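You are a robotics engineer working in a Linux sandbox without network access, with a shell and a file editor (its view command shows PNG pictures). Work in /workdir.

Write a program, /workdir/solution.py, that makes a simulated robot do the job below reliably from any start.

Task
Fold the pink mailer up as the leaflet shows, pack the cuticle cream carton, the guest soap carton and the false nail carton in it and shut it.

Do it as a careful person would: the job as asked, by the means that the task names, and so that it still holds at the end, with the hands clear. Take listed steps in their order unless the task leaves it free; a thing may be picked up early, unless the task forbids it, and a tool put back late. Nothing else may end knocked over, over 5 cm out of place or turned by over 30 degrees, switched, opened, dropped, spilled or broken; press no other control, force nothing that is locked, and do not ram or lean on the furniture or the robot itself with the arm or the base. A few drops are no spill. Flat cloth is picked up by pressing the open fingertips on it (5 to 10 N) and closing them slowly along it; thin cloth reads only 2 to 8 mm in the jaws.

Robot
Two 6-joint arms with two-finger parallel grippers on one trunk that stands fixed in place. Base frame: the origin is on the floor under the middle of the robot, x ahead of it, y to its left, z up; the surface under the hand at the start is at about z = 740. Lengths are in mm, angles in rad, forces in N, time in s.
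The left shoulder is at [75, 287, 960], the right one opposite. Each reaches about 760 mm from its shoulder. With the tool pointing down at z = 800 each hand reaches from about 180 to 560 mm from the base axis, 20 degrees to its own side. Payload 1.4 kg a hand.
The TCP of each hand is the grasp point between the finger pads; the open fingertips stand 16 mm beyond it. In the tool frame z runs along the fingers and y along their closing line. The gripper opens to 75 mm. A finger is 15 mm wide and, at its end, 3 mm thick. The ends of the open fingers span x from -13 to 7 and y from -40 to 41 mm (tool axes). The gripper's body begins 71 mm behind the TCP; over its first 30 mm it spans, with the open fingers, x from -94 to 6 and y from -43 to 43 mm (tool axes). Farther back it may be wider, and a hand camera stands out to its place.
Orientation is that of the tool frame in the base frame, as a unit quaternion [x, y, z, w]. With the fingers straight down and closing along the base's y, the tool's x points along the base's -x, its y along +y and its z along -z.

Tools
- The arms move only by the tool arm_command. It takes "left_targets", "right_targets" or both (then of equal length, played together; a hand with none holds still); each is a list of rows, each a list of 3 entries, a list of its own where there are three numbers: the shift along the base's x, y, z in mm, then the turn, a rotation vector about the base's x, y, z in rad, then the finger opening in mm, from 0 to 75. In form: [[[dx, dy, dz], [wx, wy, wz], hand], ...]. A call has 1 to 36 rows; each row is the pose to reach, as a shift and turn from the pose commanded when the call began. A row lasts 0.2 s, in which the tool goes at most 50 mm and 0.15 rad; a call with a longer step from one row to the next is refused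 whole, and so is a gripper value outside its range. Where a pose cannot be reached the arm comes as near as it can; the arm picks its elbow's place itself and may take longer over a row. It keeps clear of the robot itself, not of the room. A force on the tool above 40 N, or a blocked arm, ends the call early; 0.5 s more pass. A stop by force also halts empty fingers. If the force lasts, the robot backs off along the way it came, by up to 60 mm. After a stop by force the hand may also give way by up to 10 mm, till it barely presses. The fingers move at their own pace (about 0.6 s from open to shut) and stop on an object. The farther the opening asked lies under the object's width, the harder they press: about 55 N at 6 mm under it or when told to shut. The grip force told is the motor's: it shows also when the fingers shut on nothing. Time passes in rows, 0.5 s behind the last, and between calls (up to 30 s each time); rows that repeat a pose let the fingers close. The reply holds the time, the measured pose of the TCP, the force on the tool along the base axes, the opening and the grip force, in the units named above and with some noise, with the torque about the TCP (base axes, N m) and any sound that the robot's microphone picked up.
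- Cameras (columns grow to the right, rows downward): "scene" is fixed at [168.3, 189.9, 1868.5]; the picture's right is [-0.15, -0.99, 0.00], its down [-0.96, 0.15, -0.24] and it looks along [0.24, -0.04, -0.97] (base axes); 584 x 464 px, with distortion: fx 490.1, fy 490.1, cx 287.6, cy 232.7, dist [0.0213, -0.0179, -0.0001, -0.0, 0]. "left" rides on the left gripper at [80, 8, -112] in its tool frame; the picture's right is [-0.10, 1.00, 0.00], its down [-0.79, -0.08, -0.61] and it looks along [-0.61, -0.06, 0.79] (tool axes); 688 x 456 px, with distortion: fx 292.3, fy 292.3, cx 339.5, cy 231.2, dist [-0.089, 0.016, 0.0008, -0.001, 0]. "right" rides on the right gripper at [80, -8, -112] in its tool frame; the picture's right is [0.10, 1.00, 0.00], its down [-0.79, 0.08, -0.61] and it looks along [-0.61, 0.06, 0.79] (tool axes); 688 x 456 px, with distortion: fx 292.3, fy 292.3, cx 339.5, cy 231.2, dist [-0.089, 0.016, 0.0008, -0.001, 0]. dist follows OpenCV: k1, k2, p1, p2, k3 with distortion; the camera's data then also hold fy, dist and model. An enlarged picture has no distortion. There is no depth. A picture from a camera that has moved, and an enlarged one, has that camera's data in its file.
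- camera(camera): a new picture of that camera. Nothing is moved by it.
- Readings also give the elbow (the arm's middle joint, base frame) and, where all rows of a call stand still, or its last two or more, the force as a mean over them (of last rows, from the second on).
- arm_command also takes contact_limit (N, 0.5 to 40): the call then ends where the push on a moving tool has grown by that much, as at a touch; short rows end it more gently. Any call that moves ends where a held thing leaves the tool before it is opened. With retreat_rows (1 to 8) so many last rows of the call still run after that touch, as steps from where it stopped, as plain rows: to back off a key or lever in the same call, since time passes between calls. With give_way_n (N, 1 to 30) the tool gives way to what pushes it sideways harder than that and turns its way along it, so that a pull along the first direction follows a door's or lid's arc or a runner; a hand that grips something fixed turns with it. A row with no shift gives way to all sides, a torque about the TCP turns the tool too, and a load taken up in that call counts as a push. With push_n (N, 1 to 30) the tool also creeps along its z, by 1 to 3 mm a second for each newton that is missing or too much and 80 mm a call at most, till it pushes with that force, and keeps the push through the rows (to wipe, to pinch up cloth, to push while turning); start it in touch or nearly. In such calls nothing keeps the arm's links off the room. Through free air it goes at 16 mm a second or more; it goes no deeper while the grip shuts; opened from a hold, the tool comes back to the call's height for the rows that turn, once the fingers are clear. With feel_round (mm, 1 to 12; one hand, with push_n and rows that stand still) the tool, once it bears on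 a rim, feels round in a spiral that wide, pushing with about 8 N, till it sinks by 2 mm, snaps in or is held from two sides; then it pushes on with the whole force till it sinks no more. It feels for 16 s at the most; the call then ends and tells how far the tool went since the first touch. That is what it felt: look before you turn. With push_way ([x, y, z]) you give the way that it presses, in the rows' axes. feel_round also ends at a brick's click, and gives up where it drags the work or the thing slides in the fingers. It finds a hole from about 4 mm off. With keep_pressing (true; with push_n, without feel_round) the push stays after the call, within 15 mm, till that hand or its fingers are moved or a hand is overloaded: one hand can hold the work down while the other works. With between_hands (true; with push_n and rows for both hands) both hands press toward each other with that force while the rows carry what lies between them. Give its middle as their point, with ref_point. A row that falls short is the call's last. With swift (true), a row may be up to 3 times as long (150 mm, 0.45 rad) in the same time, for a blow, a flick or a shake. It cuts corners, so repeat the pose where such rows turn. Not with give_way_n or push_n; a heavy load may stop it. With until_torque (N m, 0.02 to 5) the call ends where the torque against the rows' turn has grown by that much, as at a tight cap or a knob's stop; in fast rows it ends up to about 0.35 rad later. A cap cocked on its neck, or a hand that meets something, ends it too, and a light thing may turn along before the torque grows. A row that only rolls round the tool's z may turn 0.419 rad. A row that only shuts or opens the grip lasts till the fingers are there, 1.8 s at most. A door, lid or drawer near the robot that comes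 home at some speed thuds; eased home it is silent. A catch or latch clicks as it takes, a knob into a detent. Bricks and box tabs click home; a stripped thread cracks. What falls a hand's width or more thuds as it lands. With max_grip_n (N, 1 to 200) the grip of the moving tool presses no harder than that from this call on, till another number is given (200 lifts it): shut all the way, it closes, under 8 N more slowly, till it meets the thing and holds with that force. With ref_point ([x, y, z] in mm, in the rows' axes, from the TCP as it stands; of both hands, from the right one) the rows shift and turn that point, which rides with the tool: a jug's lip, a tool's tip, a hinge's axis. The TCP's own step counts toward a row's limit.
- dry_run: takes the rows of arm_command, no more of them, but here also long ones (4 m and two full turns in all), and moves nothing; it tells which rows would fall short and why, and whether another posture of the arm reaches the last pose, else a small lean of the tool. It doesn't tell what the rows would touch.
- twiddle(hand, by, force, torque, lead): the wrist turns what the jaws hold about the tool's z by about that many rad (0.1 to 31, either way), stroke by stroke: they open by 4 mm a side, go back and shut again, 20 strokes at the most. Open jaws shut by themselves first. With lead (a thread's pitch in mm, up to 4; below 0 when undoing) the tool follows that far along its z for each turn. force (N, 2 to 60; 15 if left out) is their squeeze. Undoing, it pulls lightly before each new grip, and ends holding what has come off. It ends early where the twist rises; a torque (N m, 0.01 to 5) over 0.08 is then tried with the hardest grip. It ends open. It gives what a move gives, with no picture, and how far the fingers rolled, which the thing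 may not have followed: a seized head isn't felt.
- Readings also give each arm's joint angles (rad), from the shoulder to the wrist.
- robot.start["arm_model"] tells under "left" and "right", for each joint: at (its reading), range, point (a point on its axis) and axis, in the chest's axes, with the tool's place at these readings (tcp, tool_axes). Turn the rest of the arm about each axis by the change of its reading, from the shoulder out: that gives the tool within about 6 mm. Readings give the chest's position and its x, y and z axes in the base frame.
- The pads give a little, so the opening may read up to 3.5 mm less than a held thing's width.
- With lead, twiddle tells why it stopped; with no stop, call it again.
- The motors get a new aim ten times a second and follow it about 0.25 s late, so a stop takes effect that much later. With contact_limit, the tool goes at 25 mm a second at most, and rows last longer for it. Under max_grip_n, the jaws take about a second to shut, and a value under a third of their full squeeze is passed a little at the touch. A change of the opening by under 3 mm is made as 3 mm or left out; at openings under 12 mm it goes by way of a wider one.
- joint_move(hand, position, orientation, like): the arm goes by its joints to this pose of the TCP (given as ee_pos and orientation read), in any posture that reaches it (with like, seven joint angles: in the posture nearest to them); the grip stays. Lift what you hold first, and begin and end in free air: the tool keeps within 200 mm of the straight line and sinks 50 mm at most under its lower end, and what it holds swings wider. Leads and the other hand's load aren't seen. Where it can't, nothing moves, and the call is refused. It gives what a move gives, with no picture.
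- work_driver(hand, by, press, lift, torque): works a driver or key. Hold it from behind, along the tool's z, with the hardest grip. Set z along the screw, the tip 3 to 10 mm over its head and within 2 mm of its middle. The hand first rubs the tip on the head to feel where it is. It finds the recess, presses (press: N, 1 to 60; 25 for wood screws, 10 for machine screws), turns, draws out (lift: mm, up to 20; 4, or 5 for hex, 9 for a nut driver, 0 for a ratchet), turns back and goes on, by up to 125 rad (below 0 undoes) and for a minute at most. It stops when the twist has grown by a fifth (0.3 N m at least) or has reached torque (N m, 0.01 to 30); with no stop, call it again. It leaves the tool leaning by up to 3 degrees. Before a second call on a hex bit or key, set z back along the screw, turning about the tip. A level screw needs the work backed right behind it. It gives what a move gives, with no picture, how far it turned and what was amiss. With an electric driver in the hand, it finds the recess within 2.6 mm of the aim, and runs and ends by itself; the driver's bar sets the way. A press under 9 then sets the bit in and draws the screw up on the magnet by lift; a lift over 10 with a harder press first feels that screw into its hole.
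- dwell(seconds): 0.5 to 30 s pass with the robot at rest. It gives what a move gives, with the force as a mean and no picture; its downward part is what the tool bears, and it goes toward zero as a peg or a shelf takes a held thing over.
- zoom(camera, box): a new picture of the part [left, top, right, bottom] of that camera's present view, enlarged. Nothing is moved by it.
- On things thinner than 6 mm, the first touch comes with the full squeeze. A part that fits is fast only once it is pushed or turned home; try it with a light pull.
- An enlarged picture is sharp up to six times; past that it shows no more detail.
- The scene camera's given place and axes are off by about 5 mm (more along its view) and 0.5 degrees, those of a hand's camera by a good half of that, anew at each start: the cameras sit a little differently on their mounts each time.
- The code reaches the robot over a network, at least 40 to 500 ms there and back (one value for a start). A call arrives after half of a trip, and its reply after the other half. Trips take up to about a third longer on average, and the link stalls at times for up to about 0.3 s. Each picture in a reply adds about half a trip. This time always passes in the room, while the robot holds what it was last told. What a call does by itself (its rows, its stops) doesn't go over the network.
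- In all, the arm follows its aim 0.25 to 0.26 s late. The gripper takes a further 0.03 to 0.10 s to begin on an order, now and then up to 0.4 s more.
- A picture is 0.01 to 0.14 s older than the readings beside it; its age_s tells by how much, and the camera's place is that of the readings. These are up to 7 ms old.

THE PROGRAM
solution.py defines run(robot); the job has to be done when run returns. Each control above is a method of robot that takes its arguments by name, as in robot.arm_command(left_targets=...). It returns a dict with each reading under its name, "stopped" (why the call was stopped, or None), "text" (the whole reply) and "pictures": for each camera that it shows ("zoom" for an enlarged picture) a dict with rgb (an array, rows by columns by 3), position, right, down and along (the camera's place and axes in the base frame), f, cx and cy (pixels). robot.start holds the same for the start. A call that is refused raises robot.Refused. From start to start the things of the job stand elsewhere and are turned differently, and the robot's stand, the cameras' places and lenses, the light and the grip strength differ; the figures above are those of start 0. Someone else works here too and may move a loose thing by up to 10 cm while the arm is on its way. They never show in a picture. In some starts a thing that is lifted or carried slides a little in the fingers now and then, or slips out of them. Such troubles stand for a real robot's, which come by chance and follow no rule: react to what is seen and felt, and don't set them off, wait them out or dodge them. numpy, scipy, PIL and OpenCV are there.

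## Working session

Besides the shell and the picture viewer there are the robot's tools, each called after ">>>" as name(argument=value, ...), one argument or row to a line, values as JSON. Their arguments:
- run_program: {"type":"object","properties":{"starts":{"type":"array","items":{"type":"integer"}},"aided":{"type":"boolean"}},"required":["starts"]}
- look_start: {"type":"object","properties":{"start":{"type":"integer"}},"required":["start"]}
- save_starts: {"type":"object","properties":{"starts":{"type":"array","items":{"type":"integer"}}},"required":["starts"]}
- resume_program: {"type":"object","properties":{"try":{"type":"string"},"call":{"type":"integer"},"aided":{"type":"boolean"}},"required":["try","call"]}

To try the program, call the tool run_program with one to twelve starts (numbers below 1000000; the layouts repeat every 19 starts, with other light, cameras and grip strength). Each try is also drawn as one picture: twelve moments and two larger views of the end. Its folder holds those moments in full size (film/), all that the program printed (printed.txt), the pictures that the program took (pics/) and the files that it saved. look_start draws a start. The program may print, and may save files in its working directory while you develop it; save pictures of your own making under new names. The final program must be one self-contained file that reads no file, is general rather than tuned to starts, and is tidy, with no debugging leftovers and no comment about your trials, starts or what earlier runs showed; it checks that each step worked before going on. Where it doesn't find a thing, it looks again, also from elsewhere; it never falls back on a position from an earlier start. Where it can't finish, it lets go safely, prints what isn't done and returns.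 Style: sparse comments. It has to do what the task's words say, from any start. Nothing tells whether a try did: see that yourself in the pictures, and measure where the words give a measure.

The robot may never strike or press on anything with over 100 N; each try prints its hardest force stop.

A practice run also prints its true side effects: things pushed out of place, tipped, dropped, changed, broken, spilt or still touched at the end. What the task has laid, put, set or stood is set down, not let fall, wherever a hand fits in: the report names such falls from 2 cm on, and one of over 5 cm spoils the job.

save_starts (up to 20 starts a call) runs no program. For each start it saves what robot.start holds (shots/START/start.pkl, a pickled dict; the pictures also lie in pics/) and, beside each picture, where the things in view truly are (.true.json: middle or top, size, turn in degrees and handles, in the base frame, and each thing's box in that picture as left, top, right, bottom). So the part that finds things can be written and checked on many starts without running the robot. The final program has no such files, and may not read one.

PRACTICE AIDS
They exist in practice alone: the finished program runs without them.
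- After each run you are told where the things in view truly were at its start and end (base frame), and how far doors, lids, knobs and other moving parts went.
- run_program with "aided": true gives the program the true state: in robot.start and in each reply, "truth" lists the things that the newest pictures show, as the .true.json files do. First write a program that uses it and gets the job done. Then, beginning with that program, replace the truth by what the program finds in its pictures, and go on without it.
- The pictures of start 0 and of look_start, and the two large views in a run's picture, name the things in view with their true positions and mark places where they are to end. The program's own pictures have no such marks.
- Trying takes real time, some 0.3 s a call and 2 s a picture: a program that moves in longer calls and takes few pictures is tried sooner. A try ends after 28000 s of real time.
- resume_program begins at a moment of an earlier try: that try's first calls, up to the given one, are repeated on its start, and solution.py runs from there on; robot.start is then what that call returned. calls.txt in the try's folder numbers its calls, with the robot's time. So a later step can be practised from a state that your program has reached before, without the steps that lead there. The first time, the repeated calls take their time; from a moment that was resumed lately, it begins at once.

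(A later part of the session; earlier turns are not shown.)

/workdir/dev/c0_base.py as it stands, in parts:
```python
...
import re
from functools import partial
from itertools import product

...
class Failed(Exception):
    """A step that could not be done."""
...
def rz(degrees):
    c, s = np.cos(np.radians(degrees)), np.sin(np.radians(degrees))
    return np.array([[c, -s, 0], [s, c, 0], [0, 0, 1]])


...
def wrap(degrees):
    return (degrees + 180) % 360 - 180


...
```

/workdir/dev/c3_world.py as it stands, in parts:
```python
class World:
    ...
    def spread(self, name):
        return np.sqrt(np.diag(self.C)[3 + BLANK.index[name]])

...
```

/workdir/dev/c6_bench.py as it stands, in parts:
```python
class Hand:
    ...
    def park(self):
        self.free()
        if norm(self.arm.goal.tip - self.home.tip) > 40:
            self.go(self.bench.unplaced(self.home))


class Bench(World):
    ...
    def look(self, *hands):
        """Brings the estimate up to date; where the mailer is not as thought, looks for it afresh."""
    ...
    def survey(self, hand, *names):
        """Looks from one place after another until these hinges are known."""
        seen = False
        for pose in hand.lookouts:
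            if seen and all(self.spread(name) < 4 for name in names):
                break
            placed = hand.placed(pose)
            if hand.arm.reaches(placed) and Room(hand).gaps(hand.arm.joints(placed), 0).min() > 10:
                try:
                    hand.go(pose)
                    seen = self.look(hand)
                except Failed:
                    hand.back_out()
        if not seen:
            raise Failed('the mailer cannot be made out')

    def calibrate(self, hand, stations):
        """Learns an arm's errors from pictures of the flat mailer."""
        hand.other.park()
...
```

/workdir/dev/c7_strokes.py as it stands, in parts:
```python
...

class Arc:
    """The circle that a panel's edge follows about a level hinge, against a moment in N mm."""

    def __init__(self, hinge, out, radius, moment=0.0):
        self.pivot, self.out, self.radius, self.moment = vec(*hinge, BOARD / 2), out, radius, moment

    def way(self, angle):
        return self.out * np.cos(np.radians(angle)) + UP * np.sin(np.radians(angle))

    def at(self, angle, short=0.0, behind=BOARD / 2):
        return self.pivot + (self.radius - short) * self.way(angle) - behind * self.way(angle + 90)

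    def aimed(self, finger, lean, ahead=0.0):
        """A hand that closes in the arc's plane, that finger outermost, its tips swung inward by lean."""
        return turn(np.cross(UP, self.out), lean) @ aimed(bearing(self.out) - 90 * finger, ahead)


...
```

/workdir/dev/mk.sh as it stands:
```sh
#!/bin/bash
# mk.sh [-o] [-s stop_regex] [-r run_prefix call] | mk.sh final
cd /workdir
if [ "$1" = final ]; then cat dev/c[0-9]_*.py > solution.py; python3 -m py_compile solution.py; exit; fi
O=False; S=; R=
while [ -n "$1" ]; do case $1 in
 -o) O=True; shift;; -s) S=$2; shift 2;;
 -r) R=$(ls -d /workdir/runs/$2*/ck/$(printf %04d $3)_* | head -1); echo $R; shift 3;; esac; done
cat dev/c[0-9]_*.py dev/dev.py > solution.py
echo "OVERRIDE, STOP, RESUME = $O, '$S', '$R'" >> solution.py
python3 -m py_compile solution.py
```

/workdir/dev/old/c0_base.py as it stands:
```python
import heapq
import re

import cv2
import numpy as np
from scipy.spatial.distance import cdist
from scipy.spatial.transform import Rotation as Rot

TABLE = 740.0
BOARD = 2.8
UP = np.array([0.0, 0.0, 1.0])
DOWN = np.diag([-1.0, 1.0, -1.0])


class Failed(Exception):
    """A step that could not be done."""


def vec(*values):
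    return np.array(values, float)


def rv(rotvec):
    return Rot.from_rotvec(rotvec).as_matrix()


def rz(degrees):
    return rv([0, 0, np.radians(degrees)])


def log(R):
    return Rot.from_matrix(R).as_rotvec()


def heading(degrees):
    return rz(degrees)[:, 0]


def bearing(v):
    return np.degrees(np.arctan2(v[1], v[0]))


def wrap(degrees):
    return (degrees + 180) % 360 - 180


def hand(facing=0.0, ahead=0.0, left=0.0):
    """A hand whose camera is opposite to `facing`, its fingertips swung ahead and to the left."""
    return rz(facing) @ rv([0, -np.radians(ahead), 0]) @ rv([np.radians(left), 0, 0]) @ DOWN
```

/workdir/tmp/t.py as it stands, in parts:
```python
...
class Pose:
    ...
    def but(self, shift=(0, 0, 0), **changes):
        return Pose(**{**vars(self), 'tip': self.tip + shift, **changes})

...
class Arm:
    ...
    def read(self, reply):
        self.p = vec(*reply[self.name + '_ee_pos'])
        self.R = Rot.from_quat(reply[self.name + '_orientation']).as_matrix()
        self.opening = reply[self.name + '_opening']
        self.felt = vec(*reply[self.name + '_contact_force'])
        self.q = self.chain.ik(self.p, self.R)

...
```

```bash
cd /workdir; python3 - <<'P'
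import re
p='dev/c6_bench.py'; s=open(p).read()
s=s.replace('''        seen = False
        for pose in hand.lookouts:
            if seen and all(self.spread(name) < 4 for name in names):
                break
            placed = hand.placed(pose)
''','''        seen, spin = False, rz(np.clip(wrap(self.place[2]), -35, 35) - self.place[2])
        for pose in hand.lookouts:
            if seen and all(self.spread(name) < 4 for name in names):
                break
            pose = pose.but(tip=spin @ pose.tip, R=spin @ pose.R)
            placed = hand.placed(pose)
''')
s=s.replace('''        if not seen:
            raise Failed('the mailer cannot be made out')

    def calibrate''','''        if not seen:
            hand.park()
            self.look()

    def calibrate''')
open(p,'w').write(s)
p='dev/c0_base.py'; s=open(p).read()
s=s.replace("from functools import partial\n","")
open(p,'w').write(s)
p='dev/c7_strokes.py'; s=open(p).read()
s=s[s.index('class Arc:'):]
open(p,'w').write(s)
P
python3 tmp/dry.py 17 | cut -c1-200; bash dev/mk.sh -o -s swing_back
```

```text
== start 17
   drag [104. -46.] -> [ 441.  344. -139.]
   swivel 40.0 [403. 311.] -> [437. 407. -99.]
   swivel 40.0 [403. 311.] -> [459. 411. -59.]
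   drag [-81. -57.] -> [378. 354. -59.]
   swivel 40.0 [403. 311.] -> [314. 361. -19.]
   drag [ 32. -84.] -> [346. 277. -19.]
   swivel 4.0 [393. 261.] -> [340. 276. -15.]
calls 481 rows 3907 25s {('force_front', 'left'): array([65.2, -2.7])}
```

>>> run_program(
  starts=[0,5,10,13,16,17],
  aided=true,
)

```text
start 0: the program ran to its end; ended at 337 s after 189 calls; force stops 0; side effects: none; picture: runs/087_start0/film.png
truly, at the start (base frame, mm): pink mailer middle [381.0, 204.0, 741.0], turned -89.0 degrees; cuticle cream carton middle [433.0, -132.0, 753.0], turned 134.0 degrees; pink mailer top [385.0, 204.0, 743.0], turned -89.0 degrees; guest soap carton middle [389.0, -173.0, 752.0], turned 134.0 degrees; false nail carton middle [344.0, -216.0, 752.0], turned 134.0 degrees; gift tray middle [389.0, -173.0, 746.0], turned 134.0 degrees; pink mailer right front ear middle [301.0, 95.0, 741.0], turned to -0.0 degrees (shut 90.0, open 0.0); pink mailer right inner wall middle [384.0, 15.0, 741.0], turned to -0.0 degrees (shut 90.0, open 0.0); pink mailer front wall middle [299.0, 202.0, 741.0], turned to 0.0 degrees (shut 90.0, open 0.0); pink mailer right outer wall middle [383.0, 84.0, 741.0], turned to -0.0 degrees (shut 90.0, open 0.0); pink mailer right wall top middle [383.0, 49.0, 741.0], turned to -0.0 degrees (shut 90.0, open 0.0); pink mailer right back ear middle [464.0, 97.0, 741.0], turned to 0.0 degrees (shut 90.0, open 0.0); pink mailer left front ear middle [298.0, 310.0, 741.0], turned to -0.0 degrees (shut 90.0, open 0.0); pink mailer back wall middle [464.0, 205.0, 741.0], turned to -0.0 degrees (shut 90.0, open 0.0); pink mailer left outer wall middle [379.0, 324.0, 741.0], turned to -0.0 degrees (shut 90.0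, open 0.0); pink mailer left wall top middle [379.0, 358.0, 741.0], turned to -0.0 degrees (shut 90.0, open 0.0)
truly, at the end (base frame, mm): pink mailer middle [349.0, 256.0, 741.0], turned -108.0 degrees; cuticle cream carton middle [433.0, -132.0, 753.0], turned 134.0 degrees; pink mailer top [353.0, 255.0, 743.0], turned -108.0 degrees; guest soap carton middle [389.0, -173.0, 752.0], turned 134.0 degrees; false nail carton middle [344.0, -216.0, 752.0], turned 134.0 degrees; pink mailer right outer wall middle [312.0, 142.0, 742.0], turned to 0.5 degrees (shut 90.0, open 0.0); pink mailer right wall top middle [302.0, 109.0, 742.0], turned to -0.0 degrees (shut 90.0, open 0.0); pink mailer right front ear middle [240.0, 178.0, 749.0], turned to 0.0 degrees (shut 90.0, open 0.0); pink mailer right back ear middle [389.0, 130.0, 758.0], turned to 0.2 degrees (shut 90.0, open 0.0); pink mailer right inner wall middle [292.0, 76.0, 742.0], turned to 0.0 degrees (shut 90.0, open 0.0); pink mailer front wall middle [271.0, 281.0, 750.0], turned to 15.3 degrees (shut 90.0, open 0.0); pink mailer back wall middle [423.0, 232.0, 758.0], turned to 32.4 degrees (shut 90.0, open 0.0); pink mailer left front ear middle [305.0, 383.0, 749.0], turned to 0.0 degrees (shut 90.0, open 0.0); pink mailer right lid wing middle [458.0, 116.0, 802.0], turned to 0.1 degrees (shut 90.0, open 0.0); pink mailer left outer wall middle [385.0, 371.0, 742.0], turned to 0.4 degrees (shut 90.0, open 0.0); pink mailer left wall top middle [396.0, 404.0, 742.0], turned to 0.0 degrees (shut 90.0, open 0.0)
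truly, parts that move: pink mailer right front ear turns from 90 (shut) to 0 (open) degrees: -0 at the start, -0 to -0 on the way, 0 at the end; pink mailer right inner wall turns from 90 (shut) to 0 (open) degrees: -0 at the start, -0 to -0 on the way, 0 at the end; pink mailer front wall turns from 90 (shut) to 0 (open) degrees: 0 at the start, 0 to 37 on the way, 15.3 at the end; pink mailer right outer wall turns from 90 (shut) to 0 (open) degrees: -0 at the start, -0 to 1.2 on the way, 0.5 at the end; pink mailer right wall top turns from 90 (shut) to 0 (open) degrees: -0 at the start, -0 to -0 on the way, -0 at the end; pink mailer right back ear turns from 90 (shut) to 0 (open) degrees: 0 at the start, 0 to 0.2 on the way, 0.2 at the end; pink mailer left front ear turns from 90 (shut) to 0 (open) degrees: -0 at the start, -0 to -0 on the way, 0 at the end; pink mailer back wall turns from 90 (shut) to 0 (open) degrees: -0 at the start, -0.3 to 81.5 on the way, 32.4 at the end
solution.py:566: RuntimeWarning: invalid value encountered in sqrt
  return np.sqrt(np.diag(self.C)[3 + BLANK.index[name]])
solution.py:648: RuntimeWarning: invalid value encountered in sqrt
  spread = np.sqrt(np.diag(self.C)[:20]) + 1e-3

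start 5: the program ran to its end; ended at 309 s after 184 calls; force stops 0; side effects: none; picture: runs/087_start5/film.png
truly, at the start (base frame, mm): pink mailer middle [423.0, 272.0, 741.0], turned -80.0 degrees; cuticle cream carton middle [436.0, -146.0, 753.0], turned -80.0 degrees; pink mailer top [427.0, 272.0, 743.0], turned -80.0 degrees; guest soap carton middle [495.0, -135.0, 752.0], turned -80.0 degrees; false nail carton middle [556.0, -124.0, 752.0], turned -80.0 degrees; pink mailer front wall middle [342.0, 257.0, 741.0], turned to 0.0 degrees (shut 90.0, open 0.0); pink mailer right front ear middle [362.0, 152.0, 741.0], turned to -0.0 degrees (shut 90.0, open 0.0); pink mailer left front ear middle [324.0, 364.0, 741.0], turned to -0.0 degrees (shut 90.0, open 0.0); folded purple t-shirt middle [456.0, -462.0, 769.0], turned -89.0 degrees; pink mailer right outer wall middle [444.0, 154.0, 741.0], turned to -0.0 degrees (shut 90.0, open 0.0); folded purple t-shirt middle [462.0, -458.0, 749.0], turned -91.0 degrees; pink mailer left outer wall middle [402.0, 390.0, 741.0], turned to -0.0 degrees (shut 90.0, open 0.0); pink mailer right wall top middle [450.0, 119.0, 741.0], turned to -0.0 degrees (shut 90.0, open 0.0); pink mailer back wall middle [505.0, 286.0, 741.0], turned to -0.0 degrees (shut 90.0, open 0.0); pink mailer left wall top middle [396.0, 424.0, 741.0], turned to -0.0 degrees (shut 90.0, open 0.0); pink mailer right inner wall middle [456.0, 86.0, 741.0], turned to -0.0 degrees (shut 90.0, open 0.0)
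truly, at the end (base frame, mm): pink mailer middle [362.0, 269.0, 741.0], turned -105.0 degrees; cuticle cream carton middle [436.0, -146.0, 753.0], turned -80.0 degrees; pink mailer top [366.0, 268.0, 743.0], turned -105.0 degrees; false nail carton middle [556.0, -124.0, 752.0], turned -80.0 degrees; pink mailer right outer wall middle [332.0, 152.0, 742.0], turned to 0.6 degrees (shut 90.0, open 0.0); pink mailer right wall top middle [323.0, 119.0, 742.0], turned to -0.0 degrees (shut 90.0, open 0.0); pink mailer right front ear middle [257.0, 185.0, 750.0], turned to 0.0 degrees (shut 90.0, open 0.0); pink mailer right back ear middle [410.0, 145.0, 757.0], turned to 0.2 degrees (shut 90.0, open 0.0); pink mailer right inner wall middle [315.0, 86.0, 743.0], turned to 0.0 degrees (shut 90.0, open 0.0); pink mailer front wall middle [283.0, 289.0, 751.0], turned to 16.9 degrees (shut 90.0, open 0.0); pink mailer back wall middle [438.0, 249.0, 758.0], turned to 31.6 degrees (shut 90.0, open 0.0); pink mailer left front ear middle [311.0, 393.0, 750.0], turned to 0.0 degrees (shut 90.0, open 0.0); pink mailer right lid wing middle [480.0, 135.0, 801.0], turned to 0.2 degrees (shut 90.0, open 0.0); pink mailer left outer wall middle [392.0, 385.0, 742.0], turned to 0.4 degrees (shut 90.0, open 0.0); pink mailer left wall top middle [401.0, 418.0, 742.0], turned to -0.0 degrees (shut 90.0, open 0.0); pink mailer lid middle [505.0, 232.0, 801.0], turned to 0.4 degrees (shut 90.0, open 0.0)
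truly, parts that move: pink mailer front wall turns from 90 (shut) to 0 (open) degrees: 0 at the start, 0 to 39.1 on the way, 16.9 at the end; pink mailer right front ear turns from 90 (shut) to 0 (open) degrees: -0 at the start, -0 to -0 on the way, 0 at the end; pink mailer left front ear turns from 90 (shut) to 0 (open) degrees: -0 at the start, -0 to -0 on the way, 0 at the end; pink mailer right outer wall turns from 90 (shut) to 0 (open) degrees: -0 at the start, -0 to 1.1 on the way, 0.6 at the end; pink mailer left outer wall turns from 90 (shut) to 0 (open) degrees: -0 at the start, -0 to 0.8 on the way, 0.4 at the end; pink mailer right wall top turns from 90 (shut) to 0 (open) degrees: -0 at the start, -0 to -0 on the way, -0 at the end; pink mailer back wall turns from 90 (shut) to 0 (open) degrees: -0 at the start, -0.4 to 80.4 on the way, 31.6 at the end; pink mailer left wall top turns from 90 (shut) to 0 (open) degrees: -0 at the start, -0 to -0 on the way, -0 at the end
solution.py:566: RuntimeWarning: invalid value encountered in sqrt
  return np.sqrt(np.diag(self.C)[3 + BLANK.index[name]])
solution.py:648: RuntimeWarning: invalid value encountered in sqrt
  spread = np.sqrt(np.diag(self.C)[:20]) + 1e-3

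start 10: the program ran to its end; ended at 489 s after 284 calls; force stops 1, the hardest at 59 N; side effects: none; picture: runs/087_start10/film.png
truly, at the start (base frame, mm): pink mailer middle [415.0, 318.0, 741.0], turned -101.0 degrees; cuticle cream carton middle [513.0, -167.0, 753.0], turned 19.0 degrees; pink mailer top [419.0, 317.0, 743.0], turned -101.0 degrees; guest soap carton middle [493.0, -111.0, 752.0], turned 19.0 degrees; false nail carton middle [473.0, -52.0, 752.0], turned 19.0 degrees; pink mailer right front ear middle [314.0, 228.0, 741.0], turned to -0.0 degrees (shut 90.0, open 0.0); pink mailer right outer wall middle [392.0, 200.0, 741.0], turned to -0.0 degrees (shut 90.0, open 0.0); pink mailer right wall top middle [385.0, 166.0, 741.0], turned to -0.0 degrees (shut 90.0, open 0.0); pink mailer right inner wall middle [379.0, 132.0, 741.0], turned to -0.0 degrees (shut 90.0, open 0.0); pink mailer right back ear middle [475.0, 196.0, 741.0], turned to 0.0 degrees (shut 90.0, open 0.0); pink mailer front wall middle [334.0, 334.0, 741.0], turned to 0.0 degrees (shut 90.0, open 0.0); pink mailer back wall middle [497.0, 302.0, 741.0], turned to -0.0 degrees (shut 90.0, open 0.0); folded purple t-shirt middle [456.0, -462.0, 769.0], turned -89.0 degrees; pink mailer right lid wing middle [557.0, 188.0, 741.0], turned to 0.0 degrees (shut 90.0, open 0.0); folded purple t-shirt middle [462.0, -458.0, 749.0], turned -91.0 degrees; pink mailer left front ear middle [356.0, 439.0, 741.0], turned to -0.0 degrees (shut 90.0, open 0.0)
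truly, at the end (base frame, mm): pink mailer middle [343.0, 276.0, 741.0], turned -107.0 degrees; cuticle cream carton middle [513.0, -167.0, 753.0], turned 19.0 degrees; pink mailer top [347.0, 275.0, 743.0], turned -107.0 degrees; guest soap carton middle [493.0, -111.0, 752.0], turned 19.0 degrees; false nail carton middle [473.0, -52.0, 752.0], turned 19.0 degrees; pink mailer right outer wall middle [308.0, 162.0, 742.0], turned to 0.5 degrees (shut 90.0, open 0.0); pink mailer right wall top middle [298.0, 128.0, 742.0], turned to -0.0 degrees (shut 90.0, open 0.0); pink mailer right front ear middle [235.0, 197.0, 752.0], turned to 0.0 degrees (shut 90.0, open 0.0); pink mailer right back ear middle [385.0, 151.0, 757.0], turned to 0.4 degrees (shut 90.0, open 0.0); pink mailer right inner wall middle [288.0, 96.0, 742.0], turned to -0.0 degrees (shut 90.0, open 0.0); pink mailer front wall middle [265.0, 300.0, 752.0], turned to 19.5 degrees (shut 90.0, open 0.0); pink mailer back wall middle [418.0, 254.0, 758.0], turned to 31.4 degrees (shut 90.0, open 0.0); pink mailer left front ear middle [297.0, 403.0, 752.0], turned to 0.0 degrees (shut 90.0, open 0.0); pink mailer right lid wing middle [455.0, 138.0, 801.0], turned to 0.2 degrees (shut 90.0, open 0.0); pink mailer left outer wall middle [377.0, 391.0, 742.0], turned to 0.5 degrees (shut 90.0, open 0.0); pink mailer left wall top middle [388.0, 425.0, 742.0], turned to -0.0 degrees (shut 90.0, open 0.0)
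truly, parts that move: pink mailer right front ear turns from 90 (shut) to 0 (open) degrees: -0 at the start, -0 to -0 on the way, 0 at the end; pink mailer right outer wall turns from 90 (shut) to 0 (open) degrees: -0 at the start, -0 to 1.6 on the way, 0.5 at the end; pink mailer right wall top turns from 90 (shut) to 0 (open) degrees: -0 at the start, -0 to -0 on the way, -0 at the end; pink mailer right inner wall turns from 90 (shut) to 0 (open) degrees: -0 at the start, -0 to -0 on the way, -0 at the end; pink mailer right back ear turns from 90 (shut) to 0 (open) degrees: 0 at the start, 0 to 0.4 on the way, 0.4 at the end; pink mailer front wall turns from 90 (shut) to 0 (open) degrees: 0 at the start, 0 to 43.9 on the way, 19.5 at the end; pink mailer back wall turns from 90 (shut) to 0 (open) degrees: -0 at the start, -0.4 to 77.7 on the way, 31.4 at the end; pink mailer right lid wing turns from 90 (shut) to 0 (open) degrees: 0 at the start, 0 to 0.2 on the way, 0.2 at the end
solution.py:566: RuntimeWarning: invalid value encountered in sqrt
  return np.sqrt(np.diag(self.C)[3 + BLANK.index[name]])
solution.py:648: RuntimeWarning: invalid value encountered in sqrt
  spread = np.sqrt(np.diag(self.C)[:20]) + 1e-3
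Trying again: stopped in row 5 (left hand): the force on the tool passed its limit at 59 N (the readings are from after the stop); the commanded pose is now the measured one.

start 13: the program ran to its end; ended at 488 s after 268 calls; force stops 0; side effects: none; picture: runs/087_start13/film.png
truly, at the start (base frame, mm): pink mailer middle [387.0, 356.0, 741.0], turned -20.0 degrees; cuticle cream carton middle [310.0, -102.0, 753.0], turned -99.0 degrees; pink mailer top [389.0, 360.0, 743.0], turned -20.0 degrees; guest soap carton middle [370.0, -112.0, 752.0], turned -99.0 degrees; false nail carton middle [431.0, -122.0, 752.0], turned -99.0 degrees; gift tray middle [370.0, -112.0, 746.0], turned -99.0 degrees; pink mailer front wall middle [359.0, 279.0, 741.0], turned to 0.0 degrees (shut 90.0, open 0.0); pink mailer left front ear middle [258.0, 317.0, 741.0], turned to -0.0 degrees (shut 90.0, open 0.0); pink mailer left outer wall middle [275.0, 397.0, 741.0], turned to -0.0 degrees (shut 90.0, open 0.0); pink mailer right front ear middle [461.0, 243.0, 741.0], turned to -0.0 degrees (shut 90.0, open 0.0); pink mailer left wall top middle [242.0, 409.0, 741.0], turned to -0.0 degrees (shut 90.0, open 0.0); pink mailer left inner wall middle [210.0, 421.0, 741.0], turned to -0.0 degrees (shut 90.0, open 0.0); pink mailer right outer wall middle [500.0, 316.0, 741.0], turned to -0.0 degrees (shut 90.0, open 0.0); pink mailer back wall middle [416.0, 435.0, 741.0], turned to -0.0 degrees (shut 90.0, open 0.0); pink mailer left back ear middle [314.0, 470.0, 741.0], turned to 0.0 degrees (shut 90.0, open 0.0); pink mailer right wall top middle [533.0, 304.0, 741.0], turned to -0.0 degrees (shut 90.0, open 0.0)
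truly, at the end (base frame, mm): pink mailer middle [346.0, 261.0, 741.0], turned -106.0 degrees; cuticle cream carton middle [310.0, -102.0, 753.0], turned -99.0 degrees; pink mailer top [350.0, 260.0, 743.0], turned -106.0 degrees; guest soap carton middle [370.0, -112.0, 752.0], turned -99.0 degrees; false nail carton middle [431.0, -122.0, 752.0], turned -99.0 degrees; pink mailer right outer wall middle [313.0, 145.0, 742.0], turned to 0.3 degrees (shut 90.0, open 0.0); pink mailer right front ear middle [239.0, 179.0, 750.0], turned to 0.0 degrees (shut 90.0, open 0.0); pink mailer right wall top middle [304.0, 112.0, 742.0], turned to -0.0 degrees (shut 90.0, open 0.0); pink mailer right back ear middle [390.0, 136.0, 758.0], turned to 0.2 degrees (shut 90.0, open 0.0); pink mailer right inner wall middle [294.0, 79.0, 742.0], turned to 0.0 degrees (shut 90.0, open 0.0); pink mailer front wall middle [268.0, 283.0, 750.0], turned to 16.1 degrees (shut 90.0, open 0.0); pink mailer back wall middle [421.0, 239.0, 758.0], turned to 32.4 degrees (shut 90.0, open 0.0); pink mailer left front ear middle [298.0, 386.0, 750.0], turned to 0.0 degrees (shut 90.0, open 0.0); pink mailer right lid wing middle [459.0, 124.0, 802.0], turned to 0.1 degrees (shut 90.0, open 0.0); pink mailer left outer wall middle [379.0, 376.0, 742.0], turned to 0.3 degrees (shut 90.0, open 0.0); pink mailer left wall top middle [389.0, 410.0, 742.0], turned to -0.0 degrees (shut 90.0, open 0.0)
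truly, parts that move: pink mailer front wall turns from 90 (shut) to 0 (open) degrees: 0 at the start, 0 to 38.7 on the way, 16.1 at the end; pink mailer left front ear turns from 90 (shut) to 0 (open) degrees: -0 at the start, -0 to -0 on the way, 0 at the end; pink mailer left outer wall turns from 90 (shut) to 0 (open) degrees: -0 at the start, -0 to 0.8 on the way, 0.3 at the end; pink mailer right front ear turns from 90 (shut) to 0 (open) degrees: -0 at the start, -0 to -0 on the way, 0 at the end; pink mailer left wall top turns from 90 (shut) to 0 (open) degrees: -0 at the start, -0 to -0 on the way, -0 at the end; pink mailer left inner wall turns from 90 (shut) to 0 (open) degrees: -0 at the start, -0 to -0 on the way, -0 at the end; pink mailer right outer wall turns from 90 (shut) to 0 (open) degrees: -0 at the start, -0 to 1.2 on the way, 0.3 at the end; pink mailer back wall turns from 90 (shut) to 0 (open) degrees: -0 at the start, -0.4 to 80.8 on the way, 32.4 at the end
solution.py:566: RuntimeWarning: invalid value encountered in sqrt
  return np.sqrt(np.diag(self.C)[3 + BLANK.index[name]])
solution.py:648: RuntimeWarning: invalid value encountered in sqrt
  spread = np.sqrt(np.diag(self.C)[:20]) + 1e-3

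start 16: the program ran to its end; ended at 362 s after 218 calls; force stops 1, the hardest at 47 N; side effects: none; picture: runs/087_start16/film.png
truly, at the start (base frame, mm): pink mailer middle [344.0, 99.0, 741.0], turned -61.0 degrees; cuticle cream carton middle [436.0, -283.0, 753.0], turned 60.0 degrees; pink mailer top [348.0, 101.0, 743.0], turned -61.0 degrees; guest soap carton middle [384.0, -253.0, 752.0], turned 60.0 degrees; false nail carton middle [330.0, -221.0, 752.0], turned 60.0 degrees; pink mailer front wall middle [272.0, 59.0, 741.0], turned to 0.0 degrees (shut 90.0, open 0.0); pink mailer right front ear middle [325.0, -35.0, 741.0], turned to -0.0 degrees (shut 90.0, open 0.0); pink mailer left front ear middle [221.0, 154.0, 741.0], turned to -0.0 degrees (shut 90.0, open 0.0); pink mailer right outer wall middle [402.0, -7.0, 741.0], turned to -0.0 degrees (shut 90.0, open 0.0); gift tray middle [384.0, -253.0, 746.0], turned 60.0 degrees; pink mailer left outer wall middle [287.0, 204.0, 741.0], turned to -0.0 degrees (shut 90.0, open 0.0); pink mailer back wall middle [417.0, 139.0, 741.0], turned to -0.0 degrees (shut 90.0, open 0.0); pink mailer right wall top middle [419.0, -37.0, 741.0], turned to -0.0 degrees (shut 90.0, open 0.0); pink mailer left wall top middle [270.0, 234.0, 741.0], turned to -0.0 degrees (shut 90.0, open 0.0); pink mailer right back ear middle [468.0, 44.0, 741.0], turned to 0.0 degrees (shut 90.0, open 0.0); pink mailer left back ear middle [364.0, 232.0, 741.0], turned to 0.0 degrees (shut 90.0, open 0.0)
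truly, at the end (base frame, mm): pink mailer middle [353.0, 268.0, 741.0], turned -106.0 degrees; pink mailer top [357.0, 267.0, 743.0], turned -106.0 degrees; guest soap carton middle [384.0, -253.0, 752.0], turned 60.0 degrees; false nail carton middle [330.0, -221.0, 752.0], turned 60.0 degrees; pink mailer right outer wall middle [320.0, 152.0, 742.0], turned to 0.6 degrees (shut 90.0, open 0.0); pink mailer right front ear middle [246.0, 186.0, 748.0], turned to 0.0 degrees (shut 90.0, open 0.0); pink mailer right wall top middle [311.0, 119.0, 742.0], turned to -0.0 degrees (shut 90.0, open 0.0); pink mailer right back ear middle [398.0, 143.0, 758.0], turned to 0.3 degrees (shut 90.0, open 0.0); pink mailer front wall middle [274.0, 290.0, 748.0], turned to 11.8 degrees (shut 90.0, open 0.0); pink mailer right inner wall middle [302.0, 86.0, 743.0], turned to 0.0 degrees (shut 90.0, open 0.0); pink mailer back wall middle [428.0, 247.0, 758.0], turned to 32.4 degrees (shut 90.0, open 0.0); pink mailer left front ear middle [304.0, 393.0, 748.0], turned to 0.0 degrees (shut 90.0, open 0.0); pink mailer left outer wall middle [385.0, 383.0, 742.0], turned to 0.4 degrees (shut 90.0, open 0.0); pink mailer right lid wing middle [467.0, 132.0, 802.0], turned to 0.1 degrees (shut 90.0, open 0.0); pink mailer left wall top middle [394.0, 417.0, 742.0], turned to -0.0 degrees (shut 90.0, open 0.0); pink mailer lid middle [494.0, 228.0, 802.0], turned to 0.5 degrees (shut 90.0, open 0.0)
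truly, parts that move: pink mailer front wall turns from 90 (shut) to 0 (open) degrees: 0 at the start, 0 to 20.4 on the way, 11.8 at the end; pink mailer right front ear turns from 90 (shut) to 0 (open) degrees: -0 at the start, -0 to -0 on the way, 0 at the end; pink mailer left front ear turns from 90 (shut) to 0 (open) degrees: -0 at the start, -0 to -0 on the way, 0 at the end; pink mailer right outer wall turns from 90 (shut) to 0 (open) degrees: -0 at the start, -0 to 1.2 on the way, 0.6 at the end; pink mailer left outer wall turns from 90 (shut) to 0 (open) degrees: -0 at the start, -0 to 0.6 on the way, 0.4 at the end; pink mailer back wall turns from 90 (shut) to 0 (open) degrees: -0 at the start, -0.1 to 83 on the way, 32.4 at the end; pink mailer right wall top turns from 90 (shut) to 0 (open) degrees: -0 at the start, -0 to -0 on the way, -0 at the end; pink mailer left wall top turns from 90 (shut) to 0 (open) degrees: -0 at the start, -0 to -0 on the way, -0 at the end
solution.py:566: RuntimeWarning: invalid value encountered in sqrt
  return np.sqrt(np.diag(self.C)[3 + BLANK.index[name]])
solution.py:648: RuntimeWarning: invalid value encountered in sqrt
  spread = np.sqrt(np.diag(self.C)[:20]) + 1e-3
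Trying again: stopped in row 5 (left hand): the force on the tool passed its limit at 47 N (the readings are from after the stop); the commanded pose is now the measured one.

start 17: the program ran to its end; ended at 599 s after 418 calls; force stops 0; side effects: none; picture: runs/087_start17/film.png
truly, at the start (base frame, mm): pink mailer middle [337.0, 390.0, 741.0], turned 131.0 degrees; cuticle cream carton middle [304.0, -43.0, 753.0], turned -104.0 degrees; pink mailer top [334.0, 387.0, 743.0], turned 131.0 degrees; guest soap carton middle [362.0, -58.0, 752.0], turned -104.0 degrees; false nail carton middle [422.0, -73.0, 752.0], turned -104.0 degrees; pink mailer back wall middle [273.0, 336.0, 741.0], turned to -0.0 degrees (shut 90.0, open 0.0); pink mailer lid middle [212.0, 283.0, 741.0], turned to -0.0 degrees (shut 90.0, open 0.0); pink mailer right lid wing middle [147.0, 359.0, 741.0], turned to 0.0 degrees (shut 90.0, open 0.0); pink mailer right back ear middle [205.0, 418.0, 741.0], turned to 0.0 degrees (shut 90.0, open 0.0); pink mailer left lid wing middle [277.0, 207.0, 741.0], turned to 0.0 degrees (shut 90.0, open 0.0); pink mailer left back ear middle [345.0, 255.0, 741.0], turned to 0.0 degrees (shut 90.0, open 0.0); pink mailer tuck flap middle [153.0, 232.0, 741.0], turned to -0.0 degrees (shut 90.0, open 0.0); gift tray middle [362.0, -58.0, 746.0], turned -104.0 degrees; pink mailer right outer wall middle [259.0, 481.0, 741.0], turned to -0.0 degrees (shut 90.0, open 0.0); pink mailer left outer wall middle [415.0, 298.0, 741.0], turned to -0.0 degrees (shut 90.0, open 0.0); pink mailer right wall top middle [236.0, 507.0, 741.0], turned to -0.0 degrees (shut 90.0, open 0.0)
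truly, at the end (base frame, mm): pink mailer middle [348.0, 276.0, 741.0], turned -102.0 degrees; cuticle cream carton middle [304.0, -43.0, 753.0], turned -104.0 degrees; pink mailer top [351.0, 275.0, 743.0], turned -102.0 degrees; guest soap carton middle [362.0, -58.0, 752.0], turned -104.0 degrees; false nail carton middle [422.0, -73.0, 752.0], turned -104.0 degrees; pink mailer right outer wall middle [322.0, 159.0, 742.0], turned to 0.6 degrees (shut 90.0, open 0.0); pink mailer right front ear middle [246.0, 189.0, 751.0], turned to 0.1 degrees (shut 90.0, open 0.0); pink mailer right back ear middle [399.0, 155.0, 757.0], turned to 0.1 degrees (shut 90.0, open 0.0); pink mailer right wall top middle [314.0, 125.0, 742.0], turned to -0.0 degrees (shut 90.0, open 0.0); pink mailer front wall middle [268.0, 294.0, 751.0], turned to 18.0 degrees (shut 90.0, open 0.0); pink mailer back wall middle [424.0, 259.0, 758.0], turned to 32.0 degrees (shut 90.0, open 0.0); pink mailer right inner wall middle [307.0, 92.0, 743.0], turned to 0.0 degrees (shut 90.0, open 0.0); pink mailer left front ear middle [293.0, 399.0, 751.0], turned to 0.0 degrees (shut 90.0, open 0.0); pink mailer right lid wing middle [469.0, 147.0, 802.0], turned to 0.1 degrees (shut 90.0, open 0.0); pink mailer left outer wall middle [373.0, 393.0, 742.0], turned to 0.4 degrees (shut 90.0, open 0.0); pink mailer left wall top middle [381.0, 427.0, 742.0], turned to -0.0 degrees (shut 90.0, open 0.0)
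truly, parts that move: pink mailer back wall turns from 90 (shut) to 0 (open) degrees: -0 at the start, -0.9 to 80.3 on the way, 32 at the end; pink mailer lid turns from 90 (shut) to 0 (open) degrees: -0 at the start, -0 to 0.5 on the way, 0.5 at the end; pink mailer right lid wing turns from 90 (shut) to 0 (open) degrees: 0 at the start, 0 to 0.1 on the way, 0.1 at the end; pink mailer right back ear turns from 90 (shut) to 0 (open) degrees: 0 at the start, 0 to 0.1 on the way, 0.1 at the end; pink mailer left lid wing turns from 90 (shut) to 0 (open) degrees: 0 at the start, 0 to 0 on the way, -0 at the end; pink mailer left back ear turns from 90 (shut) to 0 (open) degrees: 0 at the start, 0 to 0 on the way, 0 at the end; pink mailer tuck flap turns from 90 (shut) to 0 (open) degrees: -0 at the start, -0.1 to -0 on the way, -0.1 at the end; pink mailer right outer wall turns from 90 (shut) to 0 (open) degrees: -0 at the start, -0 to 1.9 on the way, 0.6 at the end
solution.py:566: RuntimeWarning: invalid value encountered in sqrt
  return np.sqrt(np.diag(self.C)[3 + BLANK.index[name]])
solution.py:648: RuntimeWarning: invalid value encountered in sqrt
  spread = np.sqrt(np.diag(self.C)[:20]) + 1e-3
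Trying again: no edge of the mailer can be pushed.
```

```bash
cd /workdir; cut -c1-170 runs/087_start0/log.txt; echo; cut -c1-170 runs/087_start10/log.txt | sed -n '8,200p'
```

```text
[1] == measure t=5 cpu=1
[3]   obs s 0.82  0.2s [384. 209.   1.] d(3,5,0.3)
[4]    locate green scene True d[ 3.9  6.5 -0.5] 1 tilt 0
[5]    locate orange scene True d[5. 6. 0.] 1 tilt 0
[6]    locate purple scene True d[ 5.3  6.3 -0.5] 1 tilt 0
[9]   obs l 0.74  0.0s [383. 209.   1.] d(2,5,0.3)
[12]   obs l 0.75  0.0s [383. 209.   1.] d(2,5,0.3)
[15]   obs l 0.74  0.0s [383. 209.   1.] d(2,5,0.3)
[18]   obs l 0.69  0.0s [383. 209.   1.] d(2,5,0.4)
[20]   obs s 0.82  0.0s [383. 208.   1.] d(2,4,0.4)
[20]    swivel -16.0 [393. 247.]
[23]   obs l+s 0.01 REJECTED 0.1s [383. 208.   1.] d(2,4,0.4)
[23]   obs l+s 0.82  1.1s [384. 208.   2.] d(3,4,0.5) bearL=4~3
[41]   obs l+s 0.80  0.5s [377. 214.  -3.] d(3,5,1.0)
[41]    swivel -12.0 [393. 247.]
[44]   obs l+s 0.82  0.1s [377. 214.  -3.] d(3,5,1.0)
[62]   obs l+s 0.04 REJECTED 0.4s [362. 227. -15.] d(5,1,1.1)
[62]   obs l+s 0.81  1.9s [360. 230. -15.] d(3,4,0.8)
[62]    drag [-15.  30.]
[65]   obs l+s 0.76  0.1s [359. 230. -15.] d(2,4,0.8)
[81]   obs l+s 0.02 REJECTED 0.4s [346. 262. -15.] d(-0,9,1.8)
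[81]   obs l+s 0.79  2.2s [349. 257. -16.] d(3,4,0.7) flap=-3~1
[84]   obs l 0.74  0.0s [349. 256. -16.] d(3,3,0.6)
[87]   obs l 0.75  0.0s [349. 257. -16.] d(3,4,0.6) bearL=2~1/0
[90]   obs l 0.70  0.0s [349. 257. -16.] d(3,4,0.6)
[94]   obs l 0.77  0.0s [349. 257. -16.] d(3,4,0.6)
[97]   obs l 0.72  0.0s [349. 257. -16.] d(3,4,0.6)
[100]   obs l 0.75  0.0s [349. 257. -16.] d(3,4,0.6)
[102]   obs s 0.81  0.0s [349. 257. -16.] d(3,4,0.6)
[105]   obs r 0.77  0.1s [349. 257. -16.] d(3,4,0.6)
[108]   obs r 0.85  0.0s [349. 257. -17.] d(3,4,0.5)
[111]   obs r 0.74  0.0s [349. 257. -17.] d(3,4,0.4)
[114]   obs r 0.77  0.0s [349. 257. -17.] d(3,4,0.4)
[117]   obs r 0.75  0.0s [349. 257. -17.] d(3,4,0.3)
[120]   obs r 0.70  0.0s [349. 257. -17.] d(3,4,0.3)
[123]   obs r 0.81  0.0s [349. 257. -17.] d(3,4,0.3)
[125]   obs s 0.81  0.0s [349. 257. -17.] d(3,4,0.3)
[125] == peel_front t=219 cpu=16
[128]   obs l+s 0.79  0.1s [348. 257. -17.] d(2,4,0.4)
[147]   obs l+s 0.77  0.3s [351. 257. -17.] d(3,5,0.5) front=10~0/11
[147] == tip_floor t=258 cpu=17
[151]   obs r+s 0.71  0.1s [351. 256. -18.] d(3,4,0.4)
[170]   obs l+s 0.70  0.1s [351. 257. -17.] d(2,2,-0.5)
[189]   obs l+s 0.73  0.5s [352. 260. -17.] d(3,4,0.6) front=15~0/15 back=32~1/32 lid=3~1
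[189] == swing_back t=336 cpu=19

[15]   obs l 0.74  0.0s [427. 315. -11.] d(12,-3,-0.2)
[18]   obs l 0.71  0.0s [427. 315. -11.] d(12,-3,-0.1)
[20]   obs s 0.81  0.0s [427. 315. -11.] d(12,-3,-0.1)
[20]    drag [-82. -58.]
[23]   obs l+s 0.02 REJECTED 0.1s [427. 315. -11.] d(12,-3,-0.1)
[23]   obs l+s 0.67  1.2s [426. 315. -11.] d(11,-3,-0.2)
[35]   obs l+s 0.80  0.4s [359. 270.  -8.] d(11,-2,-0.2)
[35]    swivel -7.0 [393. 247.]
[38]   obs l+s 0.80  0.0s [359. 269.  -8.] d(11,-3,-0.2)
[52]   obs l+s 0.05 REJECTED 0.4s [351. 277. -15.] d(14,-5,0.0)
[52]   obs l+s 0.80  2.2s [348. 279. -16.] d(11,-3,-0.6)
[52]    drag [ -3. -19.]
[55]   obs l+s 0.77  0.1s [348. 279. -16.] d(11,-3,-0.6)
[71]   obs l+s 0.03 REJECTED 0.4s [345. 256. -16.] d(12,-8,-0.6)
[71]   obs l+s 0.78  2.4s [344. 262. -15.] d(11,-2,0.1) topR=5~2 innerR=-5~2
[74]   obs l 0.74  0.0s [344. 262. -15.] d(11,-2,0.1)
[77]   obs l 0.75  0.0s [344. 261. -15.] d(11,-3,0.1) topR=4~2/-0! innerR=-5~2/0!
[80]   obs l 0.71  0.0s [344. 262. -15.] d(11,-2,0.1) topR=4~2/-0! innerR=-4~2/0!
[84]   obs l 0.78  0.0s [344. 262. -15.] d(11,-2,0.1)
[87]   obs l 0.73  0.0s [344. 262. -15.] d(11,-2,0.1)
[90]   obs l 0.71  0.0s [343. 262. -15.] d(10,-2,0.1)
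[92]   obs s 0.82  0.0s [344. 262. -15.] d(11,-2,0.1)
[95]   obs r 0.72  0.0s [343. 262. -15.] d(10,-2,0.1) topR=3~2/-0! innerR=-4~2/0!
[98]   obs r 0.84  0.0s [343. 262. -15.] d(10,-2,0.1) topR=3~2/-0! innerR=-4~2/0!
[101]   obs r 0.73  0.0s [343. 262. -15.] d(10,-2,0.1) topR=3~2/-0! innerR=-4~2/0!
[104]   obs r 0.61  0.0s [343. 262. -15.] d(10,-2,0.0) topR=3~2/-0! innerR=-4~2/0!
[107]   obs r 0.73  0.0s [343. 262. -15.] d(10,-2,0.0) innerR=-4~2/0!
[110]   obs r 0.70  0.0s [343. 262. -15.] d(10,-2,0.0) innerR=-4~2/0!
[113]   obs r 0.80  0.0s [343. 262. -15.] d(10,-2,-0.0) innerR=-3~2/0!
[115]   obs s 0.82  0.0s [343. 262. -15.] d(10,-2,-0.0)
[115] == peel_front t=185 cpu=15
[118]   obs l+s 0.77  0.1s [343. 261. -15.] d(10,-3,-0.0) innerR=-3~2/0!
[133]    peel<peel_front stopped in row 5 (left hand): the force on the tool passed its limit a
[133] PRINT Trying again: stopped in row 5 (left hand): the force on the tool passed its limit at 59 N (the readings are from after the stop); the commanded pose is now t
[139]   obs l+s 0.80  2.3s [349. 261. -17.] d(11,-2,-0.7) front=4~1/5 lid=3~1 topR=-1~2 innerR=0~2
[143]   obs r+s 0.76  0.1s [348. 260. -17.] d(10,-3,-0.8)
[144] == peel_front t=251 cpu=19
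[147]   obs l+s 0.77  0.1s [348. 260. -17.] d(10,-3,-0.8)
[164]   obs l+s 0.79  0.3s [348. 262. -17.] d(11,-2,-0.0) front=13~0/14
[164] == tip_floor t=283 cpu=20
[168]   obs r+s 0.66  0.1s [348. 261. -17.] d(11,-3,-0.1)
[187]   obs l+s 0.74  0.1s [348. 262. -17.] d(10,-5,-1.0)
[206]   obs l+s 0.73  0.5s [350. 265. -17.] d(12,-2,-0.8) TILT2 front=20~0/18 back=-3~1/2!
[206] == tip_floor t=356 cpu=23
[210]   obs r+s 0.70  0.0s [349. 265. -17.] d(11,-2,-0.8) TILT2 back=-3~0/2! lid=4~0/0!
[230]   obs l+s 0.69  0.1s [350. 266. -17.] d(9,-7,-0.7) TILT3 back=-3~0/3! lid=4~0/0!
[247]   obs l+s 0.65  0.5s [355. 270. -17.] d(13,-3,-0.7) TILT5 front=21~0/18! back=-6~1/5!FIX lid=8~1
[247] == tip_floor t=422 cpu=25
[251]   obs r+s 0.32 REJECTED 0.1s [355. 270. -17.] d(13,-3,-0.7) TILT5 back=5~1/5 lid=8~1/0!
[251]   obs r+s 0.64  2.0s [351. 272. -17.] d(9,-1,-0.6) TILT5 front=25~1 back=-3~1/5!FIX lid=4~1/0! outerL=3~1 topL=-4~1 bearR=3~3/0 outerR=3~2/1 innerR=-3~6/-0!
[267]   obs l+s 0.43 REJECTED 0.2s [351. 272. -17.] d(8,-3,-0.6) TILT5 front=25~1/18! back=5~1/5 lid=4~1/0! innerR=-3~6/-0!
[267]   obs l+s 0.67  2.1s [352. 272. -17.] d(9,-3,-0.7) TILT5 front=24~1/18!FIX back=-3~1/5!FIX lid=3~1/0! fearL=7~1/0!FIX bearL=4~3 outerL=8~1 topL=-13~2 topR=5~6/-0! i
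[284]   obs l+s 0.74  0.7s [353. 274. -17.] d(10,-2,-0.1) front=21~0/20 back=32~1/31 lid=1~1 fearL=0~1/0 outerL=6~1/0! topL=-9~1/-0!FIX topR=6~2/-0! innerR=-8~2/-0!FIX
[284] == swing_back t=489 cpu=32
```

```bash
cd /workdir; cat > dev/tr.sh <<'P'
#!/bin/bash
# tr.sh run from to
d=$(ls -d /workdir/runs/$1 | head -1); awk -F'[][]' -v a=$2 -v b=$3 '$2>=a&&$2<=b' $d/trace.txt | tr -s ' ' | sed 's/\[ /[/g; s/ \]/]/g; s/ want \[-\?0. -\?0. -\?0.\]//; s/\. / /g; s/\.\]/]/g' | cut -c1-150
P
bash dev/tr.sh 087_start10 118 134; bash dev/tr.sh 087_start10 186 204;  bash dev/tr.sh 087_start0 170 186; grep -v "obs [lr] " runs/087_start16/log.txt | tail -14 | cut -c1-150
```

```text
[119] approach<peel l tip [-49.1 -47.1 42.6] err [-3.6 -2.1 -0.2] F [-1 1.2 1.2] g 74.9 
[120] settle<approach l tip [-46.4 -47.3 42.6] err [-0.9 -2.3 -0.2] F [-1.6 0.7 0.7] g 74.9 
[121] settle<approach l tip [-44.8 -45.6 42.7] err [0.7 -0.6 -0.1] F [-2.9 -0.7 1.1] g 74.9 
[122] land<peel l tip [-48.4 -44.9 10.2] err [-2.9 0.1 -0.6] F [0.9 -0.2 2] g 74.9 
[123] settle<land l tip [-45.6 -44.8 10.4] err [-0.1 0.2 -0.4] F [0 -1.3 2.6] g 74.9 
[124] land<peel l tip [-44.8 -45.4 3.4] err [0.7 -0.4 0.6] F [-0.2 -0.5 0.6] g 74.9 
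[125] land<peel l tip [-44.7 -45.8 2.4] err [0.8 -0.8 1.1] F [-0.8 0.5 0.7] g 74.9 
[126] land<peel l tip [-44.8 -45.6 1] err [0.7 -0.6 1.2] F [-2.2 1.3 9.8] g 74.9 
[127] land<peel l tip [-46.4 -44.1 0.5] err [-2.8 1.3 -1.1] want [0 0 -15] F [2.3 -1.2 4.4] g 74.9 
[128] peel<peel_front l tip [-46.8 -43.5 0.9] err [-3.2 2 -0.7] want [0 0 -15] F [-1.2 0.4 15.5] g 67.1 
[129] peel<peel_front l tip [-41.7 -42.7 -0.3] err [1.9 2.8 -2.8] want [0 0 -15] F [-0.7 -0.7 8.9] g 49.1 
[130] peel<peel_front l tip [-51 -43.2 -0.4] err [-7.4 2.2 -2] want [0 0 -15] F [-3.7 2.5 25.3] g 74.9 
[131] peel<peel_front l tip [-48.5 -42.7 0.9] err [-4.9 2.8 -0.7] want [0 0 -15] F [-1.3 2.1 20.1] g 62.4 
[132] peel<peel_front l tip [-43.9 -42.4 -2.5] err [-0.3 3 -5.7] want [0 0 -15] F [-2.8 1.2 11.2] g 48.8 
[133] peel<peel_front l tip [-52.4 -48 0.8] err [-8.8 -2.5 -0.8] want [0 0 -15] F [1.4 1.5 12.9] g 71.0 stopped in row 5 (left hand): the force on the
[134] back_out<clear l tip [-49.5 -41.6 40.3] err [-4.5 3 -2.5] F [0 -0.5 -2.4] g 74.9 
[188] approach<sweep l tip [-119 -45.4 56.9] err [-4 -0.4 0.8] F [1 -0.3 -1.8] g 74.9 
[189] settle<approach l tip [-117.8 -44.4 56.8] err [-2.8 0.6 0.7] F [1.4 -0.6 -1.5] g 74.9 
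[190] settle<approach l tip [-115.3 -45.5 56.6] err [-0.3 -0.5 0.5] F [1 1.4 -0.5] g 74.9 
[191] sweep<tip_floor l tip [-117.5 -45.3 4.9] err [-2.4 -0.3 -1.2] F [-0.3 0.3 2] g 74.9 
[192] settle<sweep l tip [-114.8 -45.8 5.1] err [0.2 -0.8 -1.1] F [0.8 1.6 -1.7] g 74.9 
[193] settle<sweep l tip [-114 -44.8 6.3] err [1 0.2 0.2] F [0.5 -0.6 -2.2] g 74.9 
[194] settle<sweep l tip [-113.6 -44.9 6.5] err [1.4 0.1 0.4] F [-1.4 -0.1 0.1] g 74.9 
[195] sweep<tip_floor l tip [-110.7 -46 8.4] err [-1.7 -1 2.3] want [1.1 0 1.1] F [-4 0.7 0.7] g 74.9 
[196] sweep<tip_floor l tip [56 -45.8 156.4] err [11.2 -0.8 4.1] want [2.3 -0 0.1] F [-3.4 0 -1.6] g 13.3 
[197] sweep<tip_floor l tip [-102.1 -46.9 52.6] err [-3.9 -1.9 2.8] F [0.1 -1.6 0.8] g 71.0 
[198] leave<sweep l tip [-104.2 -46.8 80.2] err [3.9 0.1 1.6] F [-0.3 -0.8 -2.5] g 71.0 
[199] tip_floor<advance l tip [-104.7 15.7 129.2] err [-0.5 2.5 -1] F [-2.3 -1.2 0] g 71.0 
[200] go<park l tip [-216.3 289.2 190.1] err [-4.7 0.4 0.1] F [-1.6 -4.9 -1.7] g 73.7 
[201] leave<tip_floor r tip [97.9 -51.1 73.6] err [0.8 3.7 2.2] F [0 0.5 -2.8] g 0.0 
[202] tip_floor<advance r tip [-5.6 -65.1 8.8] err [-2.7 -5.1 -0.2] F [-0 -1.3 1.3] g 0.0 
[203] leave<tip_floor r tip [-5.8 -65 48.5] err [-0.1 0.1 -0.3] F [-0.1 -0.2 -2.2] g 0.0 
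[204] go<survey l tip [-58.7 89.5 124.2] err [-3.7 -0.5 -0.8] F [2.8 0.8 -0.4] g 0.0 
[171] approach<sweep l tip [-121.9 -45.8 55] err [-6.5 -0.8 2.7] F [0.3 -1 0.5] g 74.9 
[172] settle<approach l tip [-119.6 -46.1 53.6] err [-4.2 -1.1 1.3] F [-2.6 -0.6 0.8] g 74.9 
[173] settle<approach l tip [-115.5 -45.3 52.7] err [-0.1 -0.3 0.4] F [2.4 0.4 -0.6] g 74.9 
[174] sweep<tip_floor l tip [-115.7 -46.7 2.5] err [-0.3 -1.7 0.2] F [-1.2 1.1 1.8] g 74.9 
[175] settle<sweep l tip [-114.8 -45.8 1.7] err [0.6 -0.8 -0.6] F [-0.1 -0.6 1.9] g 74.9 
[176] settle<sweep l tip [-114.6 -45.8 1.8] err [0.8 -0.8 -0.5] F [0.3 -0.3 0.3] g 74.9 
[177] settle<sweep l tip [-113.9 -45.1 2.1] err [1.5 -0.1 -0.2] F [1.2 -1.2 -2.1] g 74.9 
[178] sweep<tip_floor l tip [-111.4 -45.6 4.6] err [-2 -0.6 2.3] want [1 -0 1.1] F [-4.1 0.8 2] g 74.9 
[179] sweep<tip_floor l tip [51.7 -42.7 155.1] err [6.9 2.3 2.8] want [2.3 0 0.1] F [-4.3 0.5 -0.8] g 15.6 
[180] sweep<tip_floor l tip [-101.3 -44.5 49.5] err [-3.2 0.5 -0.4] F [-1.1 -0.1 1.1] g 70.7 
[181] leave<sweep l tip [-101.1 -42.8 74.5] err [6.2 1.7 -0.9] F [0.2 -0.9 -2.5] g 70.7 
[182] tip_floor<advance l tip [-101.7 21.2 127.1] err [-0.6 4.1 2.5] F [-2.5 -1 0] g 70.7 
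[183] go<park l tip [-225 291 190.5] err [-6.6 0.3 0.5] F [-1.3 -4.7 -1.1] g 73.3 
[184] leave<tip_floor r tip [96.3 -52.9 72.6] err [2 1.7 0.7] F [-0.7 0.1 -2.3] g 0.0 
[185] tip_floor<advance r tip [-5.1 -64.2 7.8] err [-2.1 -4.2 -1.3] F [0 -1 0.3] g 0.0 
[186] leave<tip_floor r tip [-5.3 -60.9 46.4] err [-0.2 3.3 -1.4] F [-0.3 0.6 -1.7] g 0.0 
[128]   obs s 0.62  0.0s [339. 260. -16.] d(-8,-4,-0.0) topL=-4~2/-0! innerL=5~2/0!
[151]   obs s 0.63  0.0s [339. 260. -16.] d(-8,-4,-0.0) topL=-4~2/-0! innerL=4~2/0!
[151] == peel_front t=237 cpu=16
[154]   obs l+s 0.78  0.1s [338. 260. -16.] d(-9,-4,-0.0) topL=-4~2/-0! innerL=4~2/0!
[168]    peel<peel_front stopped in row 5 (left hand): the force on the tool passed its limit a
[168] PRINT Trying again: stopped in row 5 (left hand): the force on the tool passed its limit at 47 N (the readings are from after the stop); the com
[174]   obs l+s 0.78  2.1s [343. 259. -16.] d(-8,-4,0.0) front=8~0/8 topL=-8~2/-0!FIX innerL=8~2/0!FIX
[178]   obs r+s 0.71  0.1s [343. 259. -16.] d(-8,-4,0.1) topL=-0~2 innerL=-0~2
[179] == tip_floor t=299 cpu=20
[182]   obs r+s 0.63  0.1s [343. 258. -16.] d(-8,-5,0.0)
[202]   obs l+s 0.74  0.0s [344. 259. -16.] d(-9,-8,-0.9)
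[218]   obs l+s 0.06 REJECTED 0.5s [344. 259. -16.] d(-9,-9,0.1) front=8~5/12! back=34~10/32
[218]   obs l+s 0.76  2.2s [345. 263. -16.] d(-8,-5,0.1) front=12~0/12 back=31~1/32 lid=3~1/0 flap=-3~2 bearR=3~2/0
[218] == swing_back t=362 cpu=24
```

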